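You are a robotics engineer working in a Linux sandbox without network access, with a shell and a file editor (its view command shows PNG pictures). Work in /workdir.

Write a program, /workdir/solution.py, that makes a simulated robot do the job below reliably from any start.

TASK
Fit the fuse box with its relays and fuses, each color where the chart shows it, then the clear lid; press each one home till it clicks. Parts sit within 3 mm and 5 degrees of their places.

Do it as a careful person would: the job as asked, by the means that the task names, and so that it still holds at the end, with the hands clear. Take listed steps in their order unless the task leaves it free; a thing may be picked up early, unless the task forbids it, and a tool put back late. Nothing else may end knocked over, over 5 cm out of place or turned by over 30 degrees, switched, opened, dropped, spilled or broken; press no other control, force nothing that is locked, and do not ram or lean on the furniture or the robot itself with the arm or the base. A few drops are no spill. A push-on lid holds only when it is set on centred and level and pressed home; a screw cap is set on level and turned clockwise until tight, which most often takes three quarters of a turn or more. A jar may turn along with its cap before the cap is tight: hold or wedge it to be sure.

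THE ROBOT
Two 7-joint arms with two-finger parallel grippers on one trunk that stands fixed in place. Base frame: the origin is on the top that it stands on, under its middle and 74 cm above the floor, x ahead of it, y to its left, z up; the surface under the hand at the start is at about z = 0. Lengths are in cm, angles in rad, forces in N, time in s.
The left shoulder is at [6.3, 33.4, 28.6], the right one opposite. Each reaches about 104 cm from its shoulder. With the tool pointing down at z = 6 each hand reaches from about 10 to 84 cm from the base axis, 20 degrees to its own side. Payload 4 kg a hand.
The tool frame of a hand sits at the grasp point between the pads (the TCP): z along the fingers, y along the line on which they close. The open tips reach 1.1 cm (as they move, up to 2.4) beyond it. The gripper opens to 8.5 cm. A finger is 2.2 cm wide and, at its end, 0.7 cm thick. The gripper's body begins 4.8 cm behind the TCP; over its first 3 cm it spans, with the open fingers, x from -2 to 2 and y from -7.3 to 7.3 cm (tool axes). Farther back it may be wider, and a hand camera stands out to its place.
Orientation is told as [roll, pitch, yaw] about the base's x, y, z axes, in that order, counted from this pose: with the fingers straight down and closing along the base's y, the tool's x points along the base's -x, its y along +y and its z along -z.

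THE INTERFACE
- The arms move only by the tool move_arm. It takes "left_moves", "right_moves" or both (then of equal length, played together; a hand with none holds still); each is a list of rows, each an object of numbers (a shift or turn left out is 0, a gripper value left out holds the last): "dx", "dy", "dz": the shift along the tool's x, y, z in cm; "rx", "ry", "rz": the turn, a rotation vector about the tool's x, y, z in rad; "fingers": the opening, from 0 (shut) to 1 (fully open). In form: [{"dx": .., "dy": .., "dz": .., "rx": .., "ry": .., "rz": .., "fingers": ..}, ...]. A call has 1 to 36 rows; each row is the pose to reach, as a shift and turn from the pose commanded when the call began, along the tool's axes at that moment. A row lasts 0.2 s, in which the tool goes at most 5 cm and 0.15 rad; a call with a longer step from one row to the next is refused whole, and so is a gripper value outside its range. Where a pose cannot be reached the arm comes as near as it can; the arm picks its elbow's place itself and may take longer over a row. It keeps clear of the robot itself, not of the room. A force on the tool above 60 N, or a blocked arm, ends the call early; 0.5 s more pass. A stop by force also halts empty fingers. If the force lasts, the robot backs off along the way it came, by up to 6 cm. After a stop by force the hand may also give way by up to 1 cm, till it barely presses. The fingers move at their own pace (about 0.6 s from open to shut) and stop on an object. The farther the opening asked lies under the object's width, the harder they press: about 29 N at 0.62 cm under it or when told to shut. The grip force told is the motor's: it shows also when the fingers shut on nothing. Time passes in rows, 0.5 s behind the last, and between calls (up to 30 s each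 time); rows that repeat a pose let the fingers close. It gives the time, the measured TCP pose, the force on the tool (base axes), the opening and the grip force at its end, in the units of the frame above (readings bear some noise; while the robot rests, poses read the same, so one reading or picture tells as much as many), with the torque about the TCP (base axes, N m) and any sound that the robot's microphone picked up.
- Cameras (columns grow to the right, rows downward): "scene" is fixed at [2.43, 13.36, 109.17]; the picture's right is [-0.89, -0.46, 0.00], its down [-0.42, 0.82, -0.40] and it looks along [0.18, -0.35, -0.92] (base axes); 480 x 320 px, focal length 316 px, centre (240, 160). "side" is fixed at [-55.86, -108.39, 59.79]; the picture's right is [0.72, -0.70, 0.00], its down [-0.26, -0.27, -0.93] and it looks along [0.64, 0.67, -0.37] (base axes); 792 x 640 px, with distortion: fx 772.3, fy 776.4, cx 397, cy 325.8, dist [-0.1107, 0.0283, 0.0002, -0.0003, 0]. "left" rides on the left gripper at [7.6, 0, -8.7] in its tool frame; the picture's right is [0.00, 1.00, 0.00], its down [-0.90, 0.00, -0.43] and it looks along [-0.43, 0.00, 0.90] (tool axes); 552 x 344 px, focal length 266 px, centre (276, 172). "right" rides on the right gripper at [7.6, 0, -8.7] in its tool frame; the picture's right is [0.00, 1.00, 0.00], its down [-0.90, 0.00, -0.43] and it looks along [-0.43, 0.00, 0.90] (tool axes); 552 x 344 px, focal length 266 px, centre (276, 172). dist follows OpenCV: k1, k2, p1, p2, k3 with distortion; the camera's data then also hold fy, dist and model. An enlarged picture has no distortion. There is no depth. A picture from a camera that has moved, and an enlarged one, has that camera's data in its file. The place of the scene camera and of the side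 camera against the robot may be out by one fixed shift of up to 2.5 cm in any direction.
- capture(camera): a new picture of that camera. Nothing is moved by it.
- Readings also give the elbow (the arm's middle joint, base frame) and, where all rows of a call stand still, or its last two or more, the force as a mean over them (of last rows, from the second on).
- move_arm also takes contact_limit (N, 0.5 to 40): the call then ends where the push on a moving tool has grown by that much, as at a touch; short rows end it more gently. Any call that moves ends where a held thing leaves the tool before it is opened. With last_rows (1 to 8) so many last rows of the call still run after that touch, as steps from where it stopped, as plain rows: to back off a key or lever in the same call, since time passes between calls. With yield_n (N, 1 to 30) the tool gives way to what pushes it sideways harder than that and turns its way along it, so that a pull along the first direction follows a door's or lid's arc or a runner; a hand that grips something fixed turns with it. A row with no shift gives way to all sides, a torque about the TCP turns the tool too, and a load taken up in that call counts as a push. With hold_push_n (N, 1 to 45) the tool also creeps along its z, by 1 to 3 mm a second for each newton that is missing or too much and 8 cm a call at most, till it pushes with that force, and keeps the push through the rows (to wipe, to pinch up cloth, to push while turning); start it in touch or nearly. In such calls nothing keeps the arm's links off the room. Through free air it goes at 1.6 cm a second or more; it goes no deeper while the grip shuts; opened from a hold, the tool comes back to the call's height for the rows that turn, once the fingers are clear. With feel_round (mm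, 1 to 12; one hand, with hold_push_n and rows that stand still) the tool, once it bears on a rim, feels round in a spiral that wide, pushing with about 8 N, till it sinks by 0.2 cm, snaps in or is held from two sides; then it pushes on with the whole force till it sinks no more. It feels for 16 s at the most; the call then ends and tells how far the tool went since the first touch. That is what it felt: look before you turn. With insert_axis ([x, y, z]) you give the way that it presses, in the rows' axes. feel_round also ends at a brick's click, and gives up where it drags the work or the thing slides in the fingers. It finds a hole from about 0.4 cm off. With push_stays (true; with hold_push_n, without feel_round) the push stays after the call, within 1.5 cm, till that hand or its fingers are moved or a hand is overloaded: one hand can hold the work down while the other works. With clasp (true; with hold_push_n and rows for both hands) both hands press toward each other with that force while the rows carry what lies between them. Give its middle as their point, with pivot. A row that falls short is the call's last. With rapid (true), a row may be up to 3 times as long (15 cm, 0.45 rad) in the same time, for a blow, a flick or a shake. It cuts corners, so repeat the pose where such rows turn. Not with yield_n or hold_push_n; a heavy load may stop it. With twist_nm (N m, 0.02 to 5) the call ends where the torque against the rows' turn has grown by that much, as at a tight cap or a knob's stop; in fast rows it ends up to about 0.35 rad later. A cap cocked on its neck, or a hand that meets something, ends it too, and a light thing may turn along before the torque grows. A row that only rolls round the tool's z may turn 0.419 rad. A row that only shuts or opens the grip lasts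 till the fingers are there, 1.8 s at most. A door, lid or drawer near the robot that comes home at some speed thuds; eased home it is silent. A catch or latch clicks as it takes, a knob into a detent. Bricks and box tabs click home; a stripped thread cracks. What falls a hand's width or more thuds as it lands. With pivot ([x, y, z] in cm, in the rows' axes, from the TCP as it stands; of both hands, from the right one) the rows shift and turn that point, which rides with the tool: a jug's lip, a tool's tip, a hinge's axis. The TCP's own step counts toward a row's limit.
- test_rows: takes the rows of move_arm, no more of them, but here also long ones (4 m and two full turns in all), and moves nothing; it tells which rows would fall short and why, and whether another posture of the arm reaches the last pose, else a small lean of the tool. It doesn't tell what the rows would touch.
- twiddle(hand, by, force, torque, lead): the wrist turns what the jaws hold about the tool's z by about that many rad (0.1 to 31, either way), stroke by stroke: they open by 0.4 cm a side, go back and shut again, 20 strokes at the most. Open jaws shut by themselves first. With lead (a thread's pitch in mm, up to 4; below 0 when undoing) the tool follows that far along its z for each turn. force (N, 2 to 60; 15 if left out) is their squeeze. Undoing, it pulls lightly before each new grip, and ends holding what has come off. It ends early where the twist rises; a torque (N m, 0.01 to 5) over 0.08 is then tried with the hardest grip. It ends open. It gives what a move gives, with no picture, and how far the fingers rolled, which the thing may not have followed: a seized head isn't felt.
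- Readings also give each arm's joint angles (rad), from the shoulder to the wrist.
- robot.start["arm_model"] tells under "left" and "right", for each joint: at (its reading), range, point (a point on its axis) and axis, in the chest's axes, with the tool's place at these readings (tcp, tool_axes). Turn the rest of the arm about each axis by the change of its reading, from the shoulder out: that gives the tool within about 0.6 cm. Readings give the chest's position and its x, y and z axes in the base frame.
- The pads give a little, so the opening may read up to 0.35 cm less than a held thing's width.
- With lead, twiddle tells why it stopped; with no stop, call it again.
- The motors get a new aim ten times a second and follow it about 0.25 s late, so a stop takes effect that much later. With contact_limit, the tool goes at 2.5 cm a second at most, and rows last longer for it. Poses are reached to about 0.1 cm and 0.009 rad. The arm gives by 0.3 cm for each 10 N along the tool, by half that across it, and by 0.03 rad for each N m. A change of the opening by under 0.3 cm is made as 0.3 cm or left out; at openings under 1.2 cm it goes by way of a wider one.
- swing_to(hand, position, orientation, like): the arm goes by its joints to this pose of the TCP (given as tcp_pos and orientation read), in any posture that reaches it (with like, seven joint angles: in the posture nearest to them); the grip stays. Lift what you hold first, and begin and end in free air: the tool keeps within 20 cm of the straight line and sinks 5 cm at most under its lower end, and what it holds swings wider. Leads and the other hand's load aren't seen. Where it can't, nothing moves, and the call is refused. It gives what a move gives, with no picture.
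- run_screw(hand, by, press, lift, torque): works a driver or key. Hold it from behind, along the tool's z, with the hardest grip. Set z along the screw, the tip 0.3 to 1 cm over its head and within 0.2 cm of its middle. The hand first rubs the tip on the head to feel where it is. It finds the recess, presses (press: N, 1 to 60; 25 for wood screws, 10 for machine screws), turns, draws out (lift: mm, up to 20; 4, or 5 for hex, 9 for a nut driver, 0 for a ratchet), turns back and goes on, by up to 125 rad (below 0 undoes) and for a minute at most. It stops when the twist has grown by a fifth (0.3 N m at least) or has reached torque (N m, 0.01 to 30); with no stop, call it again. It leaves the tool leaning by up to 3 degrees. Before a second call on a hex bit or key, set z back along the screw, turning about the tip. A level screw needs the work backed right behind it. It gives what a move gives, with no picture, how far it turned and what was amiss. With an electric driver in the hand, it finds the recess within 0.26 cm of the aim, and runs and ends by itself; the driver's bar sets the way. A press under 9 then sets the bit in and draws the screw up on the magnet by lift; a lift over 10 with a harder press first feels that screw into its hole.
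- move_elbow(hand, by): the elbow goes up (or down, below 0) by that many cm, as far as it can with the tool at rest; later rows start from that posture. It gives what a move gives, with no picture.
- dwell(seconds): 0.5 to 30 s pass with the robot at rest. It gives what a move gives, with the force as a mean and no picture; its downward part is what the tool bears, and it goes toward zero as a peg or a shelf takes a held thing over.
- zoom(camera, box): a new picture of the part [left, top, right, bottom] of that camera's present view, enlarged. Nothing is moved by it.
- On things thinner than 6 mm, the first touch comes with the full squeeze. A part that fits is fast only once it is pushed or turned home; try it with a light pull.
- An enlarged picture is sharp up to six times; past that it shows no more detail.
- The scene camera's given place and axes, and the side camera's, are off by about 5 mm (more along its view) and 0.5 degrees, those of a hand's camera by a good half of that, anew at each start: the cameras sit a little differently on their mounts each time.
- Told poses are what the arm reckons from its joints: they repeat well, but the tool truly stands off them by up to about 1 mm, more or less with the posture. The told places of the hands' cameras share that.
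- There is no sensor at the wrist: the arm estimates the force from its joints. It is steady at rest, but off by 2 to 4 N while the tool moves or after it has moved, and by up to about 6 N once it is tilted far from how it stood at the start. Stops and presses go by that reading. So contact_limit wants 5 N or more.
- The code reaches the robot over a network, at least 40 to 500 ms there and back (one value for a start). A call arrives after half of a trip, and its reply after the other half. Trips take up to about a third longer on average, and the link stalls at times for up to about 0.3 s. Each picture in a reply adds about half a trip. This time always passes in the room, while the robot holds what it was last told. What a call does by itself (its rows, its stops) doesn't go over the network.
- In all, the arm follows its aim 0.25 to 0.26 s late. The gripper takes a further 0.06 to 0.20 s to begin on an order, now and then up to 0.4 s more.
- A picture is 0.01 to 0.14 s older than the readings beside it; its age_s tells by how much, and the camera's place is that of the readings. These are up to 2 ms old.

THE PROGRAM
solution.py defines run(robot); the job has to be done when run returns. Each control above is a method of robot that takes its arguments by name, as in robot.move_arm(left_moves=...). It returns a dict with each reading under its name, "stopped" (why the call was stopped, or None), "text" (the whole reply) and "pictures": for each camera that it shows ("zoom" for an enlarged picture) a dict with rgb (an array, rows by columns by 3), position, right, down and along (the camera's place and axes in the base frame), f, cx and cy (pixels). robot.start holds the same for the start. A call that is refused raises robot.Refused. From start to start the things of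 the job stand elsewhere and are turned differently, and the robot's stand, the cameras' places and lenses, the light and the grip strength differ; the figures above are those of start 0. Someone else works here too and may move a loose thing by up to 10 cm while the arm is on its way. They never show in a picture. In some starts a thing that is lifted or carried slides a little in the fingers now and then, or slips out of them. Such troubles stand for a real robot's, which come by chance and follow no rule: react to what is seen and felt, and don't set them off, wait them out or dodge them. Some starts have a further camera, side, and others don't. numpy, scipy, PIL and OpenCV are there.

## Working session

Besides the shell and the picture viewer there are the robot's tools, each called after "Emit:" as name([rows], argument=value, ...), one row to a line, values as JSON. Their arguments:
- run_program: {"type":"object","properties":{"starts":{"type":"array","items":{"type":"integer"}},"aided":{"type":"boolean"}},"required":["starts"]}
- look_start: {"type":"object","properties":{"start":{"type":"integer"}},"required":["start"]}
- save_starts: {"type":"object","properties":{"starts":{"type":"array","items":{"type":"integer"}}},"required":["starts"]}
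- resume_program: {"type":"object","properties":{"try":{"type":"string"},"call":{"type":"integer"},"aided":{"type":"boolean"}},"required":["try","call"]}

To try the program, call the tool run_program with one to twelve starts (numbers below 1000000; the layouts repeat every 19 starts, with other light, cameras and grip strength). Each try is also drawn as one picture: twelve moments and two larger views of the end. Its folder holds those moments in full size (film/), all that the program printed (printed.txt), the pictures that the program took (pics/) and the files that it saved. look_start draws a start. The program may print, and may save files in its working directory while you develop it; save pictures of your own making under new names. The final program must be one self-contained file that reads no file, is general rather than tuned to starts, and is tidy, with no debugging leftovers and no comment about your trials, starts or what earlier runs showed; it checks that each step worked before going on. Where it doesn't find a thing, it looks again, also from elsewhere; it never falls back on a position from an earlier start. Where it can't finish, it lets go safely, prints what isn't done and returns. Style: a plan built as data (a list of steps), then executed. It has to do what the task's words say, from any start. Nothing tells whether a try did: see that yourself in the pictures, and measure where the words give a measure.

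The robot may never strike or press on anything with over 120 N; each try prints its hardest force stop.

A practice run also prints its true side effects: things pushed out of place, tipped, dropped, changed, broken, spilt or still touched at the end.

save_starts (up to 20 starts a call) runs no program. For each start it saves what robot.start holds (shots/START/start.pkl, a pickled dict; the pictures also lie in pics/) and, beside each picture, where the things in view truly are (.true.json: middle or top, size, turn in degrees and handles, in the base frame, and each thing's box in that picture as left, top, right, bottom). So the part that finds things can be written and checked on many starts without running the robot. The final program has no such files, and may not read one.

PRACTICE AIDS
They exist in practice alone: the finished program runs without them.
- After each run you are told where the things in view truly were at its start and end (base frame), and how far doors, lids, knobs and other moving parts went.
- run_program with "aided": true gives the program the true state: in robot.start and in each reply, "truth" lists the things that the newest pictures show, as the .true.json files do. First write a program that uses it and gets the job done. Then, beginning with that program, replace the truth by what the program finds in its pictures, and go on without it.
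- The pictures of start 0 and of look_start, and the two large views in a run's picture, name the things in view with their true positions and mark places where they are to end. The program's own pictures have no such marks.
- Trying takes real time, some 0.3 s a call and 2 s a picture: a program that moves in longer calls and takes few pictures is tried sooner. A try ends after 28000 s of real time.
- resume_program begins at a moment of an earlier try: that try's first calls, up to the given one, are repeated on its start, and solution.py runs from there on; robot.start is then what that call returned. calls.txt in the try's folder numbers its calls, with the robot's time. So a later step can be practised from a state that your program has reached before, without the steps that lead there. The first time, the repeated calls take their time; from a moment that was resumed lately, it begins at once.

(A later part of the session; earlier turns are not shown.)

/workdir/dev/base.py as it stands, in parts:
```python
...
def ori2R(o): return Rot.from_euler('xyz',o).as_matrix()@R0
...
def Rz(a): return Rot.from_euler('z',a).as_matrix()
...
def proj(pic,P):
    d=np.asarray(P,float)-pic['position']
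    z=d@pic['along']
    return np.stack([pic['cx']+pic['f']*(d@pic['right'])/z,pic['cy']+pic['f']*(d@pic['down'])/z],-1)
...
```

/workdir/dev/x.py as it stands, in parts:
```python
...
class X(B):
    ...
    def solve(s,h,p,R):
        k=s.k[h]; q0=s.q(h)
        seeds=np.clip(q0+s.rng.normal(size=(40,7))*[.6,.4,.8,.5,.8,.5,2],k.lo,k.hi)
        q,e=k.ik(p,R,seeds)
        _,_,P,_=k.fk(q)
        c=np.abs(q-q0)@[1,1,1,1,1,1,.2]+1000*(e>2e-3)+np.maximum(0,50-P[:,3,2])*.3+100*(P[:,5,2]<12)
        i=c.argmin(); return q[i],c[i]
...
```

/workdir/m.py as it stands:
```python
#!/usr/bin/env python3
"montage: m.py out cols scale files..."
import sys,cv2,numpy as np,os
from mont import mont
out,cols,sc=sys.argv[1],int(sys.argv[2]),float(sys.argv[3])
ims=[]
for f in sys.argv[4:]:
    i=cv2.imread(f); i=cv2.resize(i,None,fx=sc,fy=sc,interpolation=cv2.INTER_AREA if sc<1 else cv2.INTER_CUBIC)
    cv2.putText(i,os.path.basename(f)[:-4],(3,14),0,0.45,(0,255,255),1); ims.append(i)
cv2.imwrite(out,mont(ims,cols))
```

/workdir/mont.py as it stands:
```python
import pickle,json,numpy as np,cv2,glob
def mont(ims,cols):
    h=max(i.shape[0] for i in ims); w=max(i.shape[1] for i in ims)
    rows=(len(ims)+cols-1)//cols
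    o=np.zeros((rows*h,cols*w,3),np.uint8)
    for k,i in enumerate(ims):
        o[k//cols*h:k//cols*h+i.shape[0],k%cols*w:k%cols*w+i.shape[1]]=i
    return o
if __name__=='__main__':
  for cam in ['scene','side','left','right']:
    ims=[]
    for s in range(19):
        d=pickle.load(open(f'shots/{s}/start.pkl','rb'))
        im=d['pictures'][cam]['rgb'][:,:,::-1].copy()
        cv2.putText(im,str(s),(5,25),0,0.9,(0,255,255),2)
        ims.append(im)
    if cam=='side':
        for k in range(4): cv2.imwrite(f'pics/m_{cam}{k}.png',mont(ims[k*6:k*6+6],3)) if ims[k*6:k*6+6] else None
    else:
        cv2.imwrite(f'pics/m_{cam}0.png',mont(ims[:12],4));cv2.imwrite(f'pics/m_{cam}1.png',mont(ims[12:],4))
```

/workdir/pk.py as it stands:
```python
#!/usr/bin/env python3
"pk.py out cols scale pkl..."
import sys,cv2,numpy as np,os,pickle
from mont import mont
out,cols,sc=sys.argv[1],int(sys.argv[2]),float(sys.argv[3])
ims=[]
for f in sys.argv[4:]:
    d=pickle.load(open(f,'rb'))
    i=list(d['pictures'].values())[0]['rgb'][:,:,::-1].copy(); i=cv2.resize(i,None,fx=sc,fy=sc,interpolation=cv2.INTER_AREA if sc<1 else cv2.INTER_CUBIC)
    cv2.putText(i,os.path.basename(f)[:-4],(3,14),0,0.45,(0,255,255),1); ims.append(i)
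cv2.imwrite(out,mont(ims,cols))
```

View /workdir/pics/a.png

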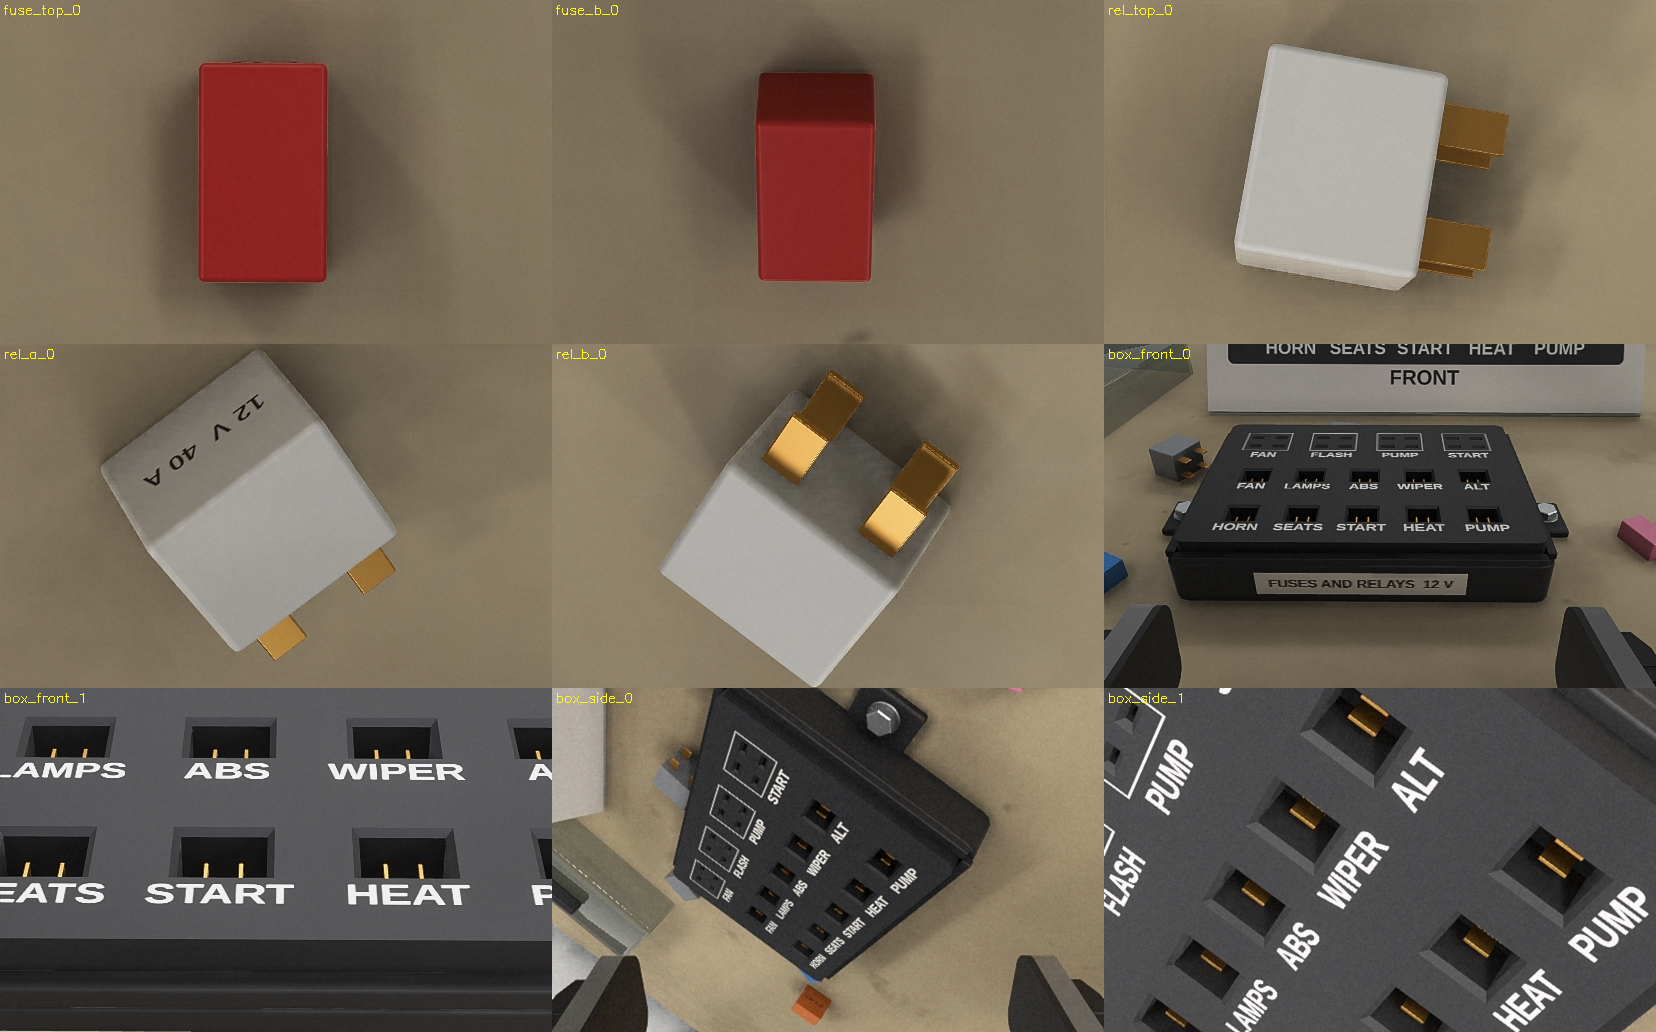

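```bash
cd /workdir; sed -i 's/^ims=\[\]/ims=[]\nif os.path.exists(out): os.remove(out)/; s/^for f in sys.argv\[4:\]:/for f in filter(os.path.exists,sys.argv[4:]):/' pk.py m.py; R=runs/004_start3; ./pk.py pics/a.png 3 1 $R/{grip_a_0,grip_c_0,post_c_0,post_e_0,bt0,fing20}.pkl
```

```text
(no output)
```

View /workdir/pics/a.png

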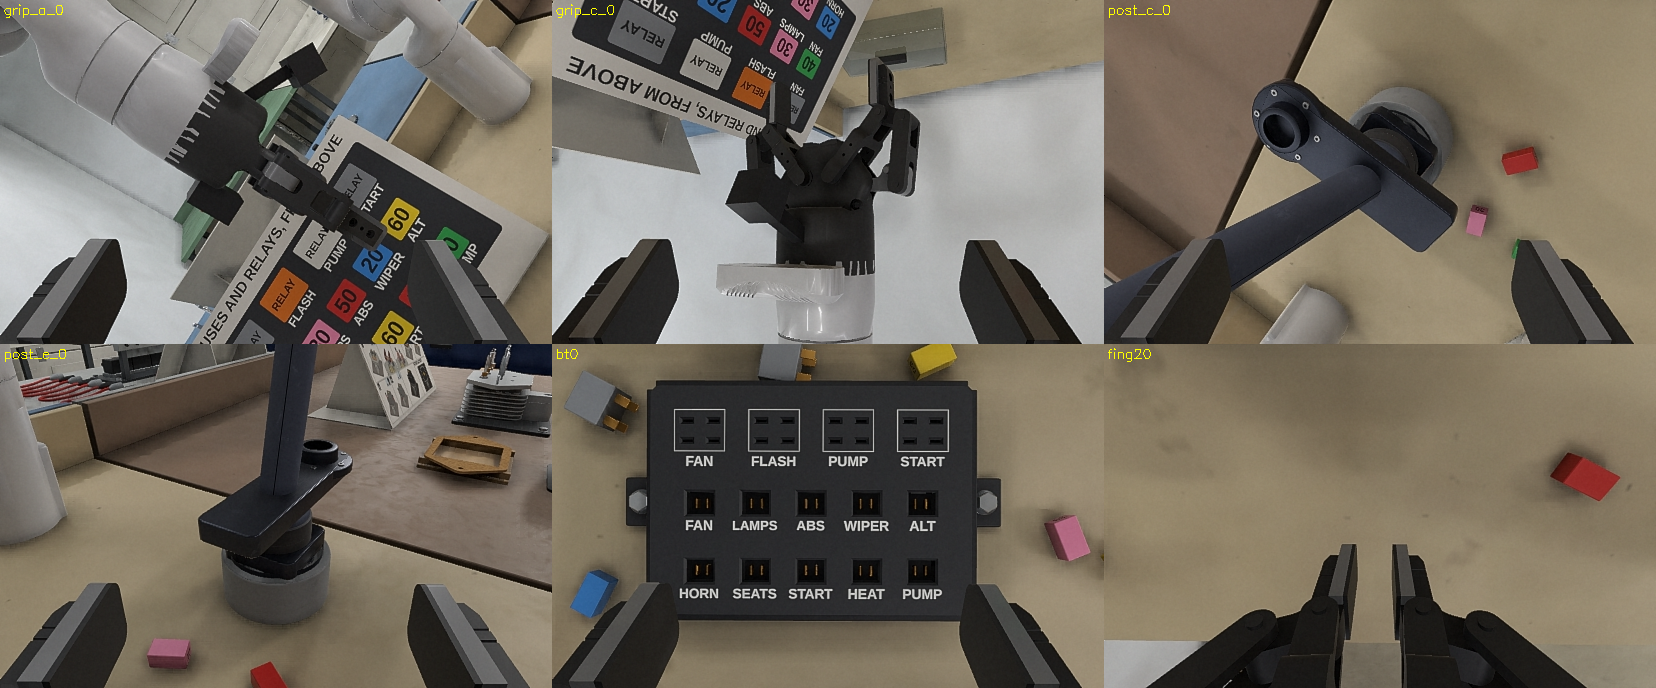

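```bash
cd /workdir; cat > u.py <<'E'
exec(open('/workdir/dev/base.py').read())
import json,os,glob,sys
from mont import mont
np.set_printoptions(precision=3,suppress=True,linewidth=150)
def L(f):
    d=pickle.load(open(f,'rb')); return list(d['pictures'].values())[0]
def ray(p,u,v):
    d=p['along']+p['right']*(u-p['cx'])/p['f']+p['down']*(v-p['cy'])/p['f']; return d/np.linalg.norm(d)
def tri(obs):
    A=np.zeros((3,3));b=np.zeros(3)
    for p,u,v in obs:
        d=ray(p,u,v); M=np.eye(3)-np.outer(d,d); A+=M;b+=M@p['position']
    X=np.linalg.solve(A,b); return X,[np.round(np.linalg.norm(proj(p,X)-[u,v]),1) for p,u,v in obs]
def hit(p,u,v,z):
    d=ray(p,u,v); return p['position']+d*(z-p['position'][2])/d[2]
E
cat > t2.py <<'E'
from u import *
a=L('runs/003_start3/post_a_0.pkl');b=L('runs/003_start3/post_b_0.pkl');c=L('runs/004_start3/post_c_0.pkl');e=L('runs/004_start3/post_e_0.pkl')
print('ring',tri([(c,175,130),(a,174,170),(e,321,102)]))
print('polebase',tri([(c,264,182),(a,256,186),(b,275,156),(e,277,144)]))
print('c1',tri([(c,318,252),(b,210,215),(e,199,171)]))
print('c2',tri([(c,350,218),(b,274,240),(e,238,201)]))
def draw(p,segs):
    im=p['rgb'][:,:,::-1].copy()
    for s in segs:
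        q=proj(p,s); cv2.polylines(im,[np.int32(q)],False,(0,255,0),1)
    return im
t=np.linspace(0,6.3,30)
def circ(c,r): return np.array(c)+np.stack([np.cos(t)*r,np.sin(t)*r,0*t],1)
segs=[circ((0,0,0),4.6),circ((0,0,4),4.6),np.array([(6.5,2.3,11),(6.5,-2.3,11),(-11,-2.3,11),(-11,2.3,11),(6.5,2.3,11)]),np.array([(0,0,11),(0,0,30)])]
cv2.imwrite('pics/a.png',mont([draw(p,segs) for p in (a,b,c,e)],2))
# box scale by features between translated views
sift=cv2.SIFT_create()
P=[L(f'runs/004_start3/bt{i}.pkl') for i in range(4)]
kd=[sift.detectAndCompute(cv2.cvtColor(p['rgb'],cv2.COLOR_RGB2GRAY),None) for p in P]
for j in (1,2,3):
    m=cv2.BFMatcher().knnMatch(kd[0][1],kd[j][1],k=2); Z=[]
    for x,y in m:
        if x.distance<.7*y.distance:
            X,err=tri([(P[0],*kd[0][0][x.queryIdx].pt),(P[j],*kd[j][0][x.trainIdx].pt)])
            if max(err)<1 and 3<X[2]<5: Z.append(X[2])
    print(j,len(Z),np.percentile(Z,[25,50,75]))
E
python3 t2.py
```

```text
ring (array([-8.402,  0.197, 11.934]), [np.float64(2.0), np.float64(1.5), np.float64(0.3)])
polebase (array([-0.298,  0.048, 10.486]), [np.float64(1.1), np.float64(3.9), np.float64(3.0), np.float64(2.8)])
c1 (array([ 7.051, -2.397, 10.894]), [np.float64(2.4), np.float64(1.3), np.float64(1.7)])
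c2 (array([7.229, 1.947, 9.992]), [np.float64(1.7), np.float64(8.2), np.float64(10.0)])
1 113 [4.239 4.295 4.368]
2 96 [4.297 4.315 4.325]
3 96 [3.972 4.224 4.42 ]
```

View /workdir/pics/a.png

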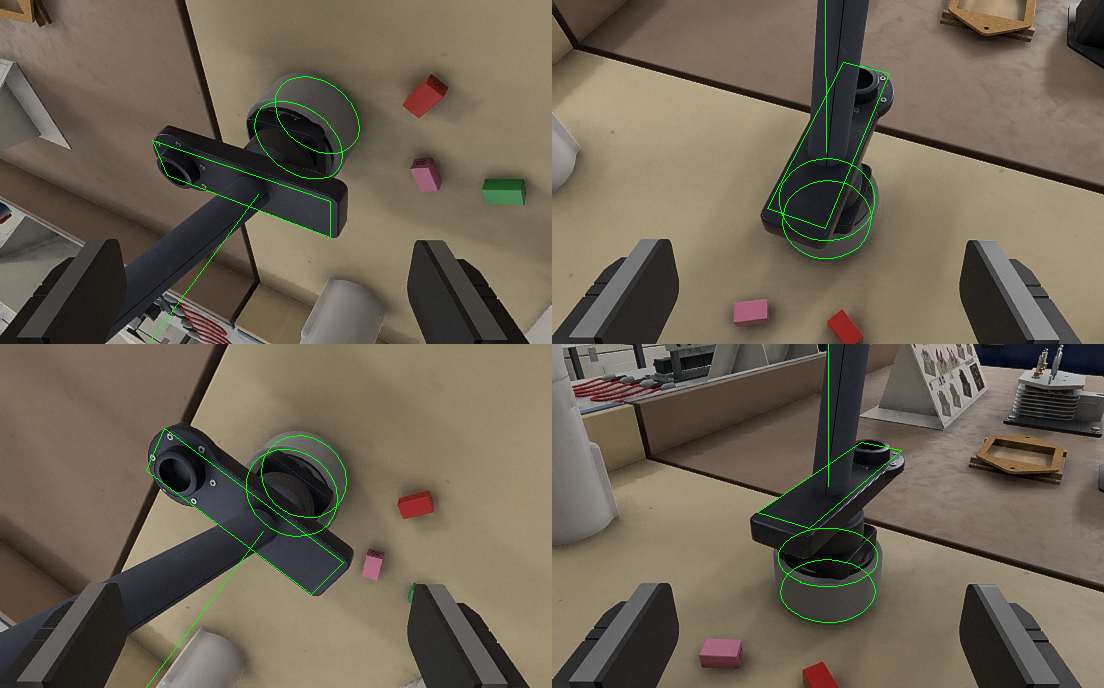

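```bash
cd /workdir; cat > t3.py <<'E'
from u import *
def undist(p):
    if 'dist' not in p: return p
    K=np.array([[p['f'],0,p['cx']],[0,p['fy'],p['cy']],[0,0,1]]);K2=K.copy();K2[1,1]=p['f']
    q=dict(p); q['rgb']=cv2.undistort(p['rgb'],K,p['dist'],None,K2); return q
ims=[]
for s in (0,1,2,5,6,9,13,16):
    p=undist(pickle.load(open(f'shots/{s}/start.pkl','rb'))['pictures']['side'])
    im=p['rgb'][:,:,::-1].copy()
    for sg in [np.array([(0,0,11),(-20,0,71)]),np.array([(7,2.3,11),(7,-2.3,11),(-11,-2.3,11),(-11,2.3,11),(7,2.3,11)])]:
        cv2.polylines(im,[np.int32(proj(p,sg))],False,(0,255,0),2)
    ims.append(cv2.resize(im,None,fx=.4,fy=.4,interpolation=cv2.INTER_AREA))
cv2.imwrite('pics/a.png',mont(ims,4))
def rect(p,c,yaw,z,w,h,s):
    u,v=np.meshgrid((np.arange(int(w*s))+.5)/s-w/2,h/2-(np.arange(int(h*s))+.5)/s)
    X=np.stack([u,v,0*u],-1)@Rz(yaw).T+[c[0],c[1],z]
    q=(proj(p,X)-.5).astype(np.float32)
    return cv2.remap(p['rgb'],q[...,0],q[...,1],cv2.INTER_CUBIC)
ims=[rect(L(f'runs/004_start3/bq{i}.pkl'),(51,7),np.pi,4.3,28,18,50) for i in range(4)]
o=np.max(ims,0)[:,:,::-1].copy()
cv2.imwrite('pics/boxrect.png',o)
E
python3 t3.py
```

```text
(no output)
```

View /workdir/pics/a.png

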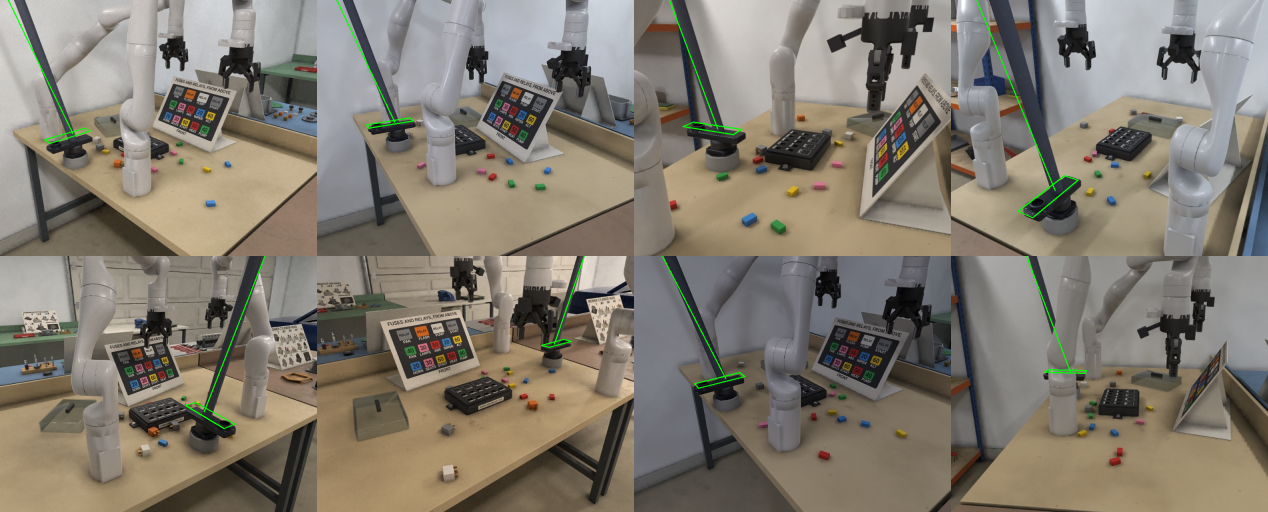

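View /workdir/pics/boxrect.png

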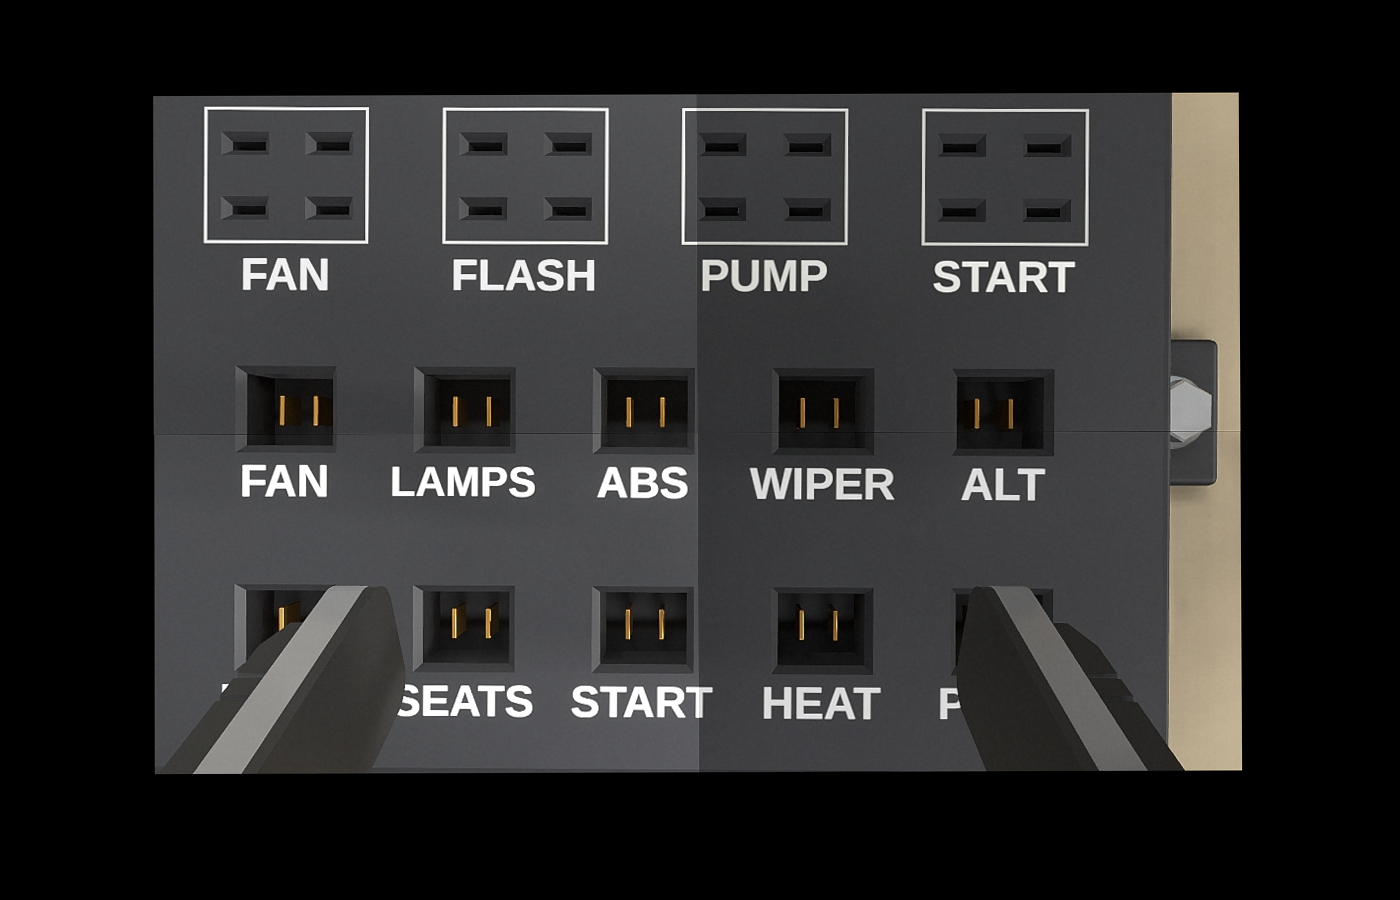

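```bash
cd /workdir
cat > t4.py <<'E'
from u import *
from scipy.optimize import least_squares
def chart(s):
    for t in json.load(open(f'shots/{s}/pics/000_scene.true.json'))['things']:
        if t['name']=='fuse chart': return t
def P(s,c): return pickle.load(open(f'shots/{s}/start.pkl','rb'))['pictures'][c]
def rect(s,c,y1,sc=16):
    t=chart(s); p=P(s,c)
    a=np.array([0,-9.65,0.]); b=np.array([0,y1,26.5]); Ln=np.linalg.norm(b-a)
    u,v=np.meshgrid((np.arange(46*sc)+.5)/sc-23,34-(np.arange(36*sc)+.5)/sc)
    X=(a+u[...,None]*[1,0,0]+v[...,None]*(b-a)/Ln)@Rz(np.radians(t['yaw'])).T+[*t['centre'][:2],0]
    q=(proj(p,X)-.5).astype(np.float32)
    return cv2.remap(p['rgb'],q[...,0],q[...,1],cv2.INTER_CUBIC)[:,:,::-1].copy()
cv2.imwrite('pics/a.png',mont([rect(0,'left',8.9),rect(10,'right',8.9)],2))
E
python3 t4.py
```

```text
(no output)
```

View /workdir/pics/a.png

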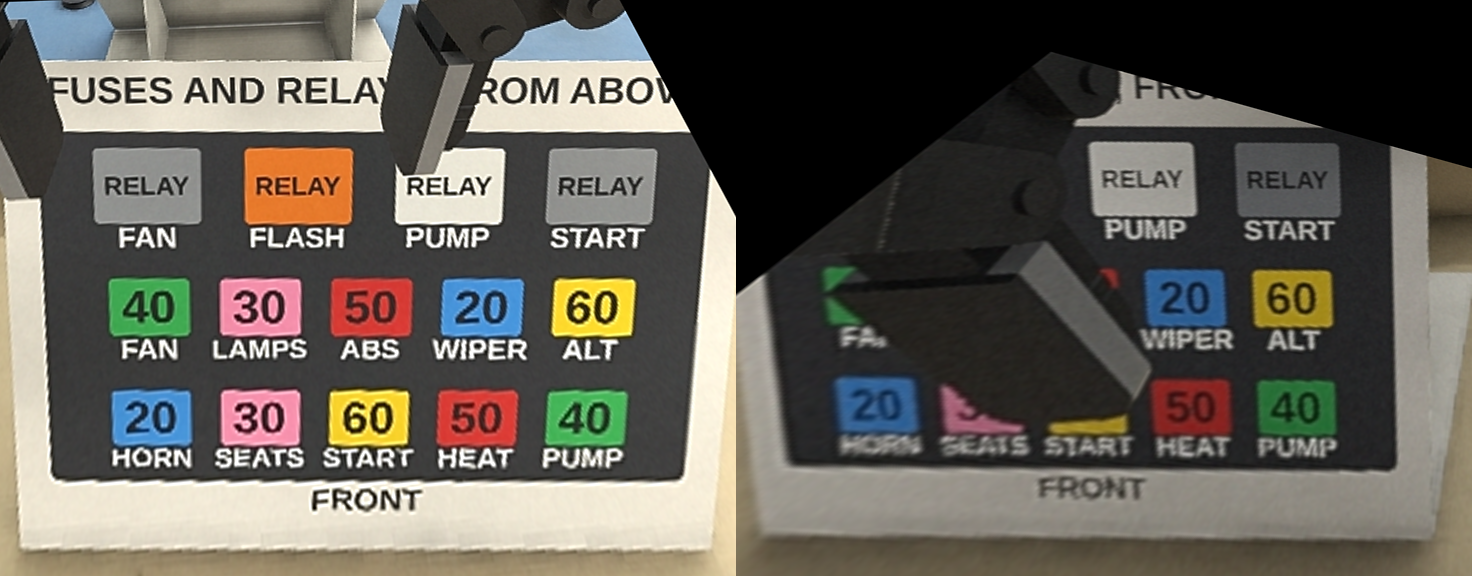

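```bash
cd /workdir; cat > t5.py <<'E'
exec(open('t4.py').read().split("cv2.imwrite")[0])
def loc(s,c):
    t=chart(s); p=dict(P(s,c)); R=Rz(np.radians(t['yaw'])).T
    p['position']=R@(p['position']-[*t['centre'][:2],0])
    for k in('right','down','along'): p[k]=R@p[k]
    return p
def back(p,px,py):
    a=np.array([0,-9.65,0.]); b=np.array([0,8.9,26.5]); Ln=np.linalg.norm(b-a)
    X=a+(px/16-23)*np.array([1,0,0])+(34-py/16)*(b-a)/Ln
    return (p,*proj(p,X))
A=loc(0,'left');Bq=loc(10,'right')
for n,a,b in [('rel4',(600,186),(1286,180)),('alt',(592,308),(1292,298)),('wiper',(482,307),(1184,297)),('pump',(585,418),(1296,407)),('horn',(151,417),(876,405)),('br',(712,550),(1427,542)),('bl',(22,548),(762,534)),('panel br',(682,481),(1395,471))]:
    print(n,tri([back(A,*a),back(Bq,b[0]-736,b[1])]))
E
python3 t5.py
```

```text
rel4 (array([12.646,  1.667, 20.466]), [np.float64(0.2), np.float64(0.2)])
alt (array([12.635, -1.962, 14.183]), [np.float64(0.9), np.float64(1.0)])
wiper (array([ 6.222, -1.918, 14.212]), [np.float64(0.9), np.float64(0.9)])
pump (array([12.586, -5.446,  8.293]), [np.float64(1.1), np.float64(1.1)])
horn (array([-13.271,  -5.245,   7.937]), [np.float64(1.6), np.float64(1.2)])
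br (array([20.431, -9.966,  1.361]), [np.float64(0.5), np.float64(0.5)])
bl (array([-21.293,  -9.601,   0.619]), [np.float64(2.0), np.float64(1.3)])
panel br (array([18.507, -7.575,  4.971]), [np.float64(0.9), np.float64(0.8)])
```

```bash
cd /workdir; cat > t6.py <<'E'
exec(open('t4.py').read().split("def rect")[0])
def rect(s,c,sc=12):
    t=chart(s); p=P(s,c)
    a=np.array([0,-9.75,0.6])
    u,v=np.meshgrid((np.arange(46*sc)+.5)/sc-23,32-(np.arange(34*sc)+.5)/sc)
    X=(a+u[...,None]*[1,0,0]+v[...,None]*[0,.5,.866])@Rz(np.radians(t['yaw'])).T+[*t['centre'][:2],0]
    q=(proj(p,X)-.5).astype(np.float32)
    im=cv2.remap(p['rgb'],q[...,0],q[...,1],cv2.INTER_CUBIC)[:,:,::-1].copy()
    def box(x,y,w,h): cv2.rectangle(im,(int((x-w/2+23)*sc),int((32-y-h/2)*sc)),(int((x+w/2+23)*sc),int((32-y+h/2)*sc)),(255,0,255),1)
    for x in (-12.9,-6.45,0,6.45,12.9):
        box(x,8.7,4.7,3.6);box(x,15.7,4.7,3.6)
    for x in (-12.9,-4.3,4.3,12.9): box(x,22.95,6,4.4)
    box(0,15,42,30); box(0,15.3,38,21.6)
    return im
def flat(p,c,yaw,z,w,h,s):
    u,v=np.meshgrid((np.arange(int(w*s))+.5)/s-w/2,h/2-(np.arange(int(h*s))+.5)/s)
    X=np.stack([u,v,0*u],-1)@Rz(yaw).T+[c[0],c[1],z]
    q=(proj(p,X)-.5).astype(np.float32)
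    return cv2.remap(p['rgb'],q[...,0],q[...,1],cv2.INTER_CUBIC)[:,:,::-1].copy()
o=flat(L('runs/004_start3/bt0.pkl'),(52.11,6.216),np.pi-.005,4.3,27.6,20.4,20)
o=np.uint8(255*(o/255)**.6)
cv2.imwrite('pics/a.png',mont([rect(0,'left'),rect(11,'right'),o],3))
a=L('runs/003_start3/lid_a_0.pkl');b=L('runs/003_start3/lid_b_0.pkl');z=L('runs/003_start3/lid_b_1.pkl')
def ov(p):
    im=cv2.resize(p['rgb'][:,:,::-1],None,fx=1.4,fy=1.4,interpolation=cv2.INTER_CUBIC)
    R=Rz(np.radians(-101))
    def bx(w,d,z0,z1):
        for zz in (z0,z1):
            X=np.array([(w,d,zz),(-w,d,zz),(-w,-d,zz),(w,-d,zz)])@R.T+[82.4,-14.2,0]
            cv2.polylines(im,[np.int32(proj(p,X)*1.4)],True,(0,255,0) if zz==z0 else (0,0,255),1)
    bx(10.8,7.8,0,4.2); bx(3,.6,4.2,5.8)
    return im
cv2.imwrite('pics/b.png',mont([ov(a),ov(b)],2))
E
python3 t6.py
```

```text
(no output)
```

View /workdir/pics/a.png

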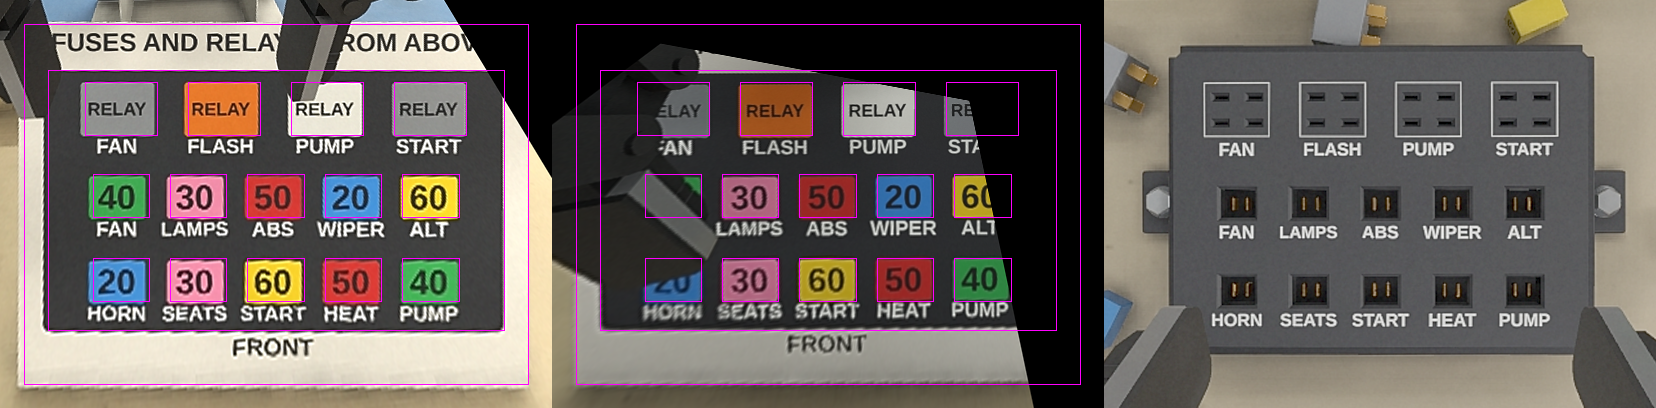

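View /workdir/pics/b.png

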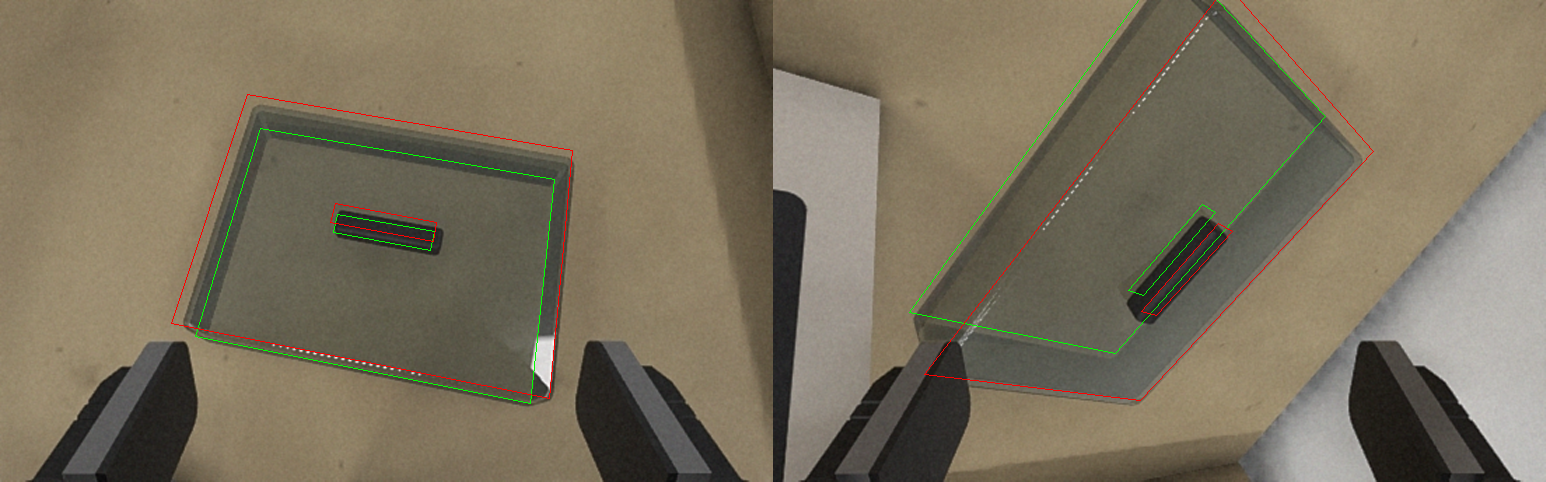

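```bash
cd /workdir
cat > t7.py <<'E'
from u import *
import collections
D=collections.defaultdict(list); T=[]
for s in range(19):
    d=pickle.load(open(f'shots/{s}/start.pkl','rb'))
    for c in ('left','right','scene'):
        p=d['pictures'][c]; im=p['rgb'].astype(float)
        hsv=cv2.cvtColor(p['rgb'],cv2.COLOR_RGB2HSV)
        m=(hsv[...,0]>12)&(hsv[...,0]<30)&(hsv[...,1]>40)&(hsv[...,1]<150)&(hsv[...,2]>60)
        t=np.median(im[m],0); T.append([*np.log(t/t[1])[[0,2]],t[1],m.mean()])
        for th in json.load(open(f'shots/{s}/pics/000_{c}.true.json'))['things']:
            if 'chart' in th['name'] or 'lid' in th['name']: continue
            l,tp,r,b=th['box']
            if l<6 or tp<6 or r>im.shape[1]-6 or b>(210 if c!='scene' else 310) or r-l<(10 if c=='scene' else 14): continue
            u,v=(l+r)//2,(tp+b)//2
            col=np.median(im[v-2:v+2,u-2:u+2].reshape(-1,3),0)
            ring=im[max(0,tp-20):b+20,max(0,l-20):r+20][m[max(0,tp-20):b+20,max(0,l-20):r+20]]
            if len(ring)<100: continue
            D[th['name']].append(np.log((col+1)/np.median(ring,0)))
T=np.array(T); print('table',T.min(0),np.median(T,0),T.max(0))
for k,v in D.items():
    v=np.array(v); f=np.stack([v[:,0]-v[:,1],v[:,2]-v[:,1],v.max(1)],1)
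    print(k,len(v),*np.percentile(f,[5,50,95],axis=0).T.round(2))
E
python3 t7.py
```

```text
Traceback (most recent call last):
  File "/workdir/t7.py", line 13, in <module>
    l,tp,r,b=th['box']
             ~~^^^^^^^
KeyError: 'box'
```

```bash
cd /workdir; sed -i "s/if 'chart' in th\['name'\] or/if 'box' not in th or 'chart' in th['name'] or/" t7.py; python3 t7.py
```

```text
table [  0.046  -0.322 100.      0.238] [  0.11   -0.221 126.      0.617] [  0.158  -0.164 183.      0.793]
green fuse 33 [-1.15 -1.04 -0.63] [-0.48 -0.44 -0.21] [-0.09  0.01  0.08]
pink fuse 36 [0.29 0.44 0.46] [0.36 0.44 0.47] [0.18 0.26 0.35]
blue fuse 32 [-0.88 -0.76 -0.63] [0.59 0.65 0.69] [0.36 0.44 0.55]
yellow fuse 39 [0.03 0.05 0.06] [-1.46 -1.2  -0.67] [0.2  0.28 0.37]
red fuse 32 [0.69 1.16 1.25] [0.07 0.13 0.2 ] [0.02 0.08 0.25]
gray relay 44 [-0.14 -0.12 -0.1 ] [0.22 0.24 0.26] [0.01 0.09 0.26]
orange relay 26 [0.48 0.53 0.55] [-0.75 -0.66 -0.5 ] [0.14 0.23 0.35]
white relay 25 [-0.1  -0.09 -0.08] [0.18 0.19 0.21] [0.46 0.51 0.61]
```

```bash
cd /workdir
cat > t8.py <<'E'
from u import *
ims=[]
def ov(f):
    d=pickle.load(open(f,'rb')); p=L(f); st=d['state']
    t=np.array(st['right_tcp_pos']);R=ori2R(st['right_orientation'])
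    im=cv2.resize(np.uint8(255*(p['rgb'][:,:,::-1]/255)**.6),None,fx=1.5,fy=1.5,interpolation=cv2.INTER_CUBIC)
    for z in range(-20,3,2):
        for x in range(-8,11,2):
            q=proj(p,t+R@[x,0,z])*1.5
            cv2.circle(im,tuple(np.int32(q)),2,(0,0,255) if x==0 or z%10==0 else (0,255,0),-1)
    return im,p,t,R
a=ov('runs/004_start3/grip_a_0.pkl');b=ov('runs/003_start3/grip_b_0.pkl')
cv2.imwrite('pics/a.png',mont([a[0][:,:700],b[0][:,130:]],2))
print(a[3].T@(a[1]['position']-a[2]))
X,e=tri([(a[1],213,205),(b[1],318,168)]);print(a[3].T@(X-a[2]),e)
X,e=tri([(a[1],303,63),(b[1],252,228)]);print(a[3].T@(X-a[2]),e)
E
python3 t8.py
```

```text
[  0.028  30.859 -15.572]
[ -4.705   0.168 -10.001] [np.float64(1.8), np.float64(1.5)]
[  8.39    0.176 -10.012] [np.float64(2.9), np.float64(2.0)]
```

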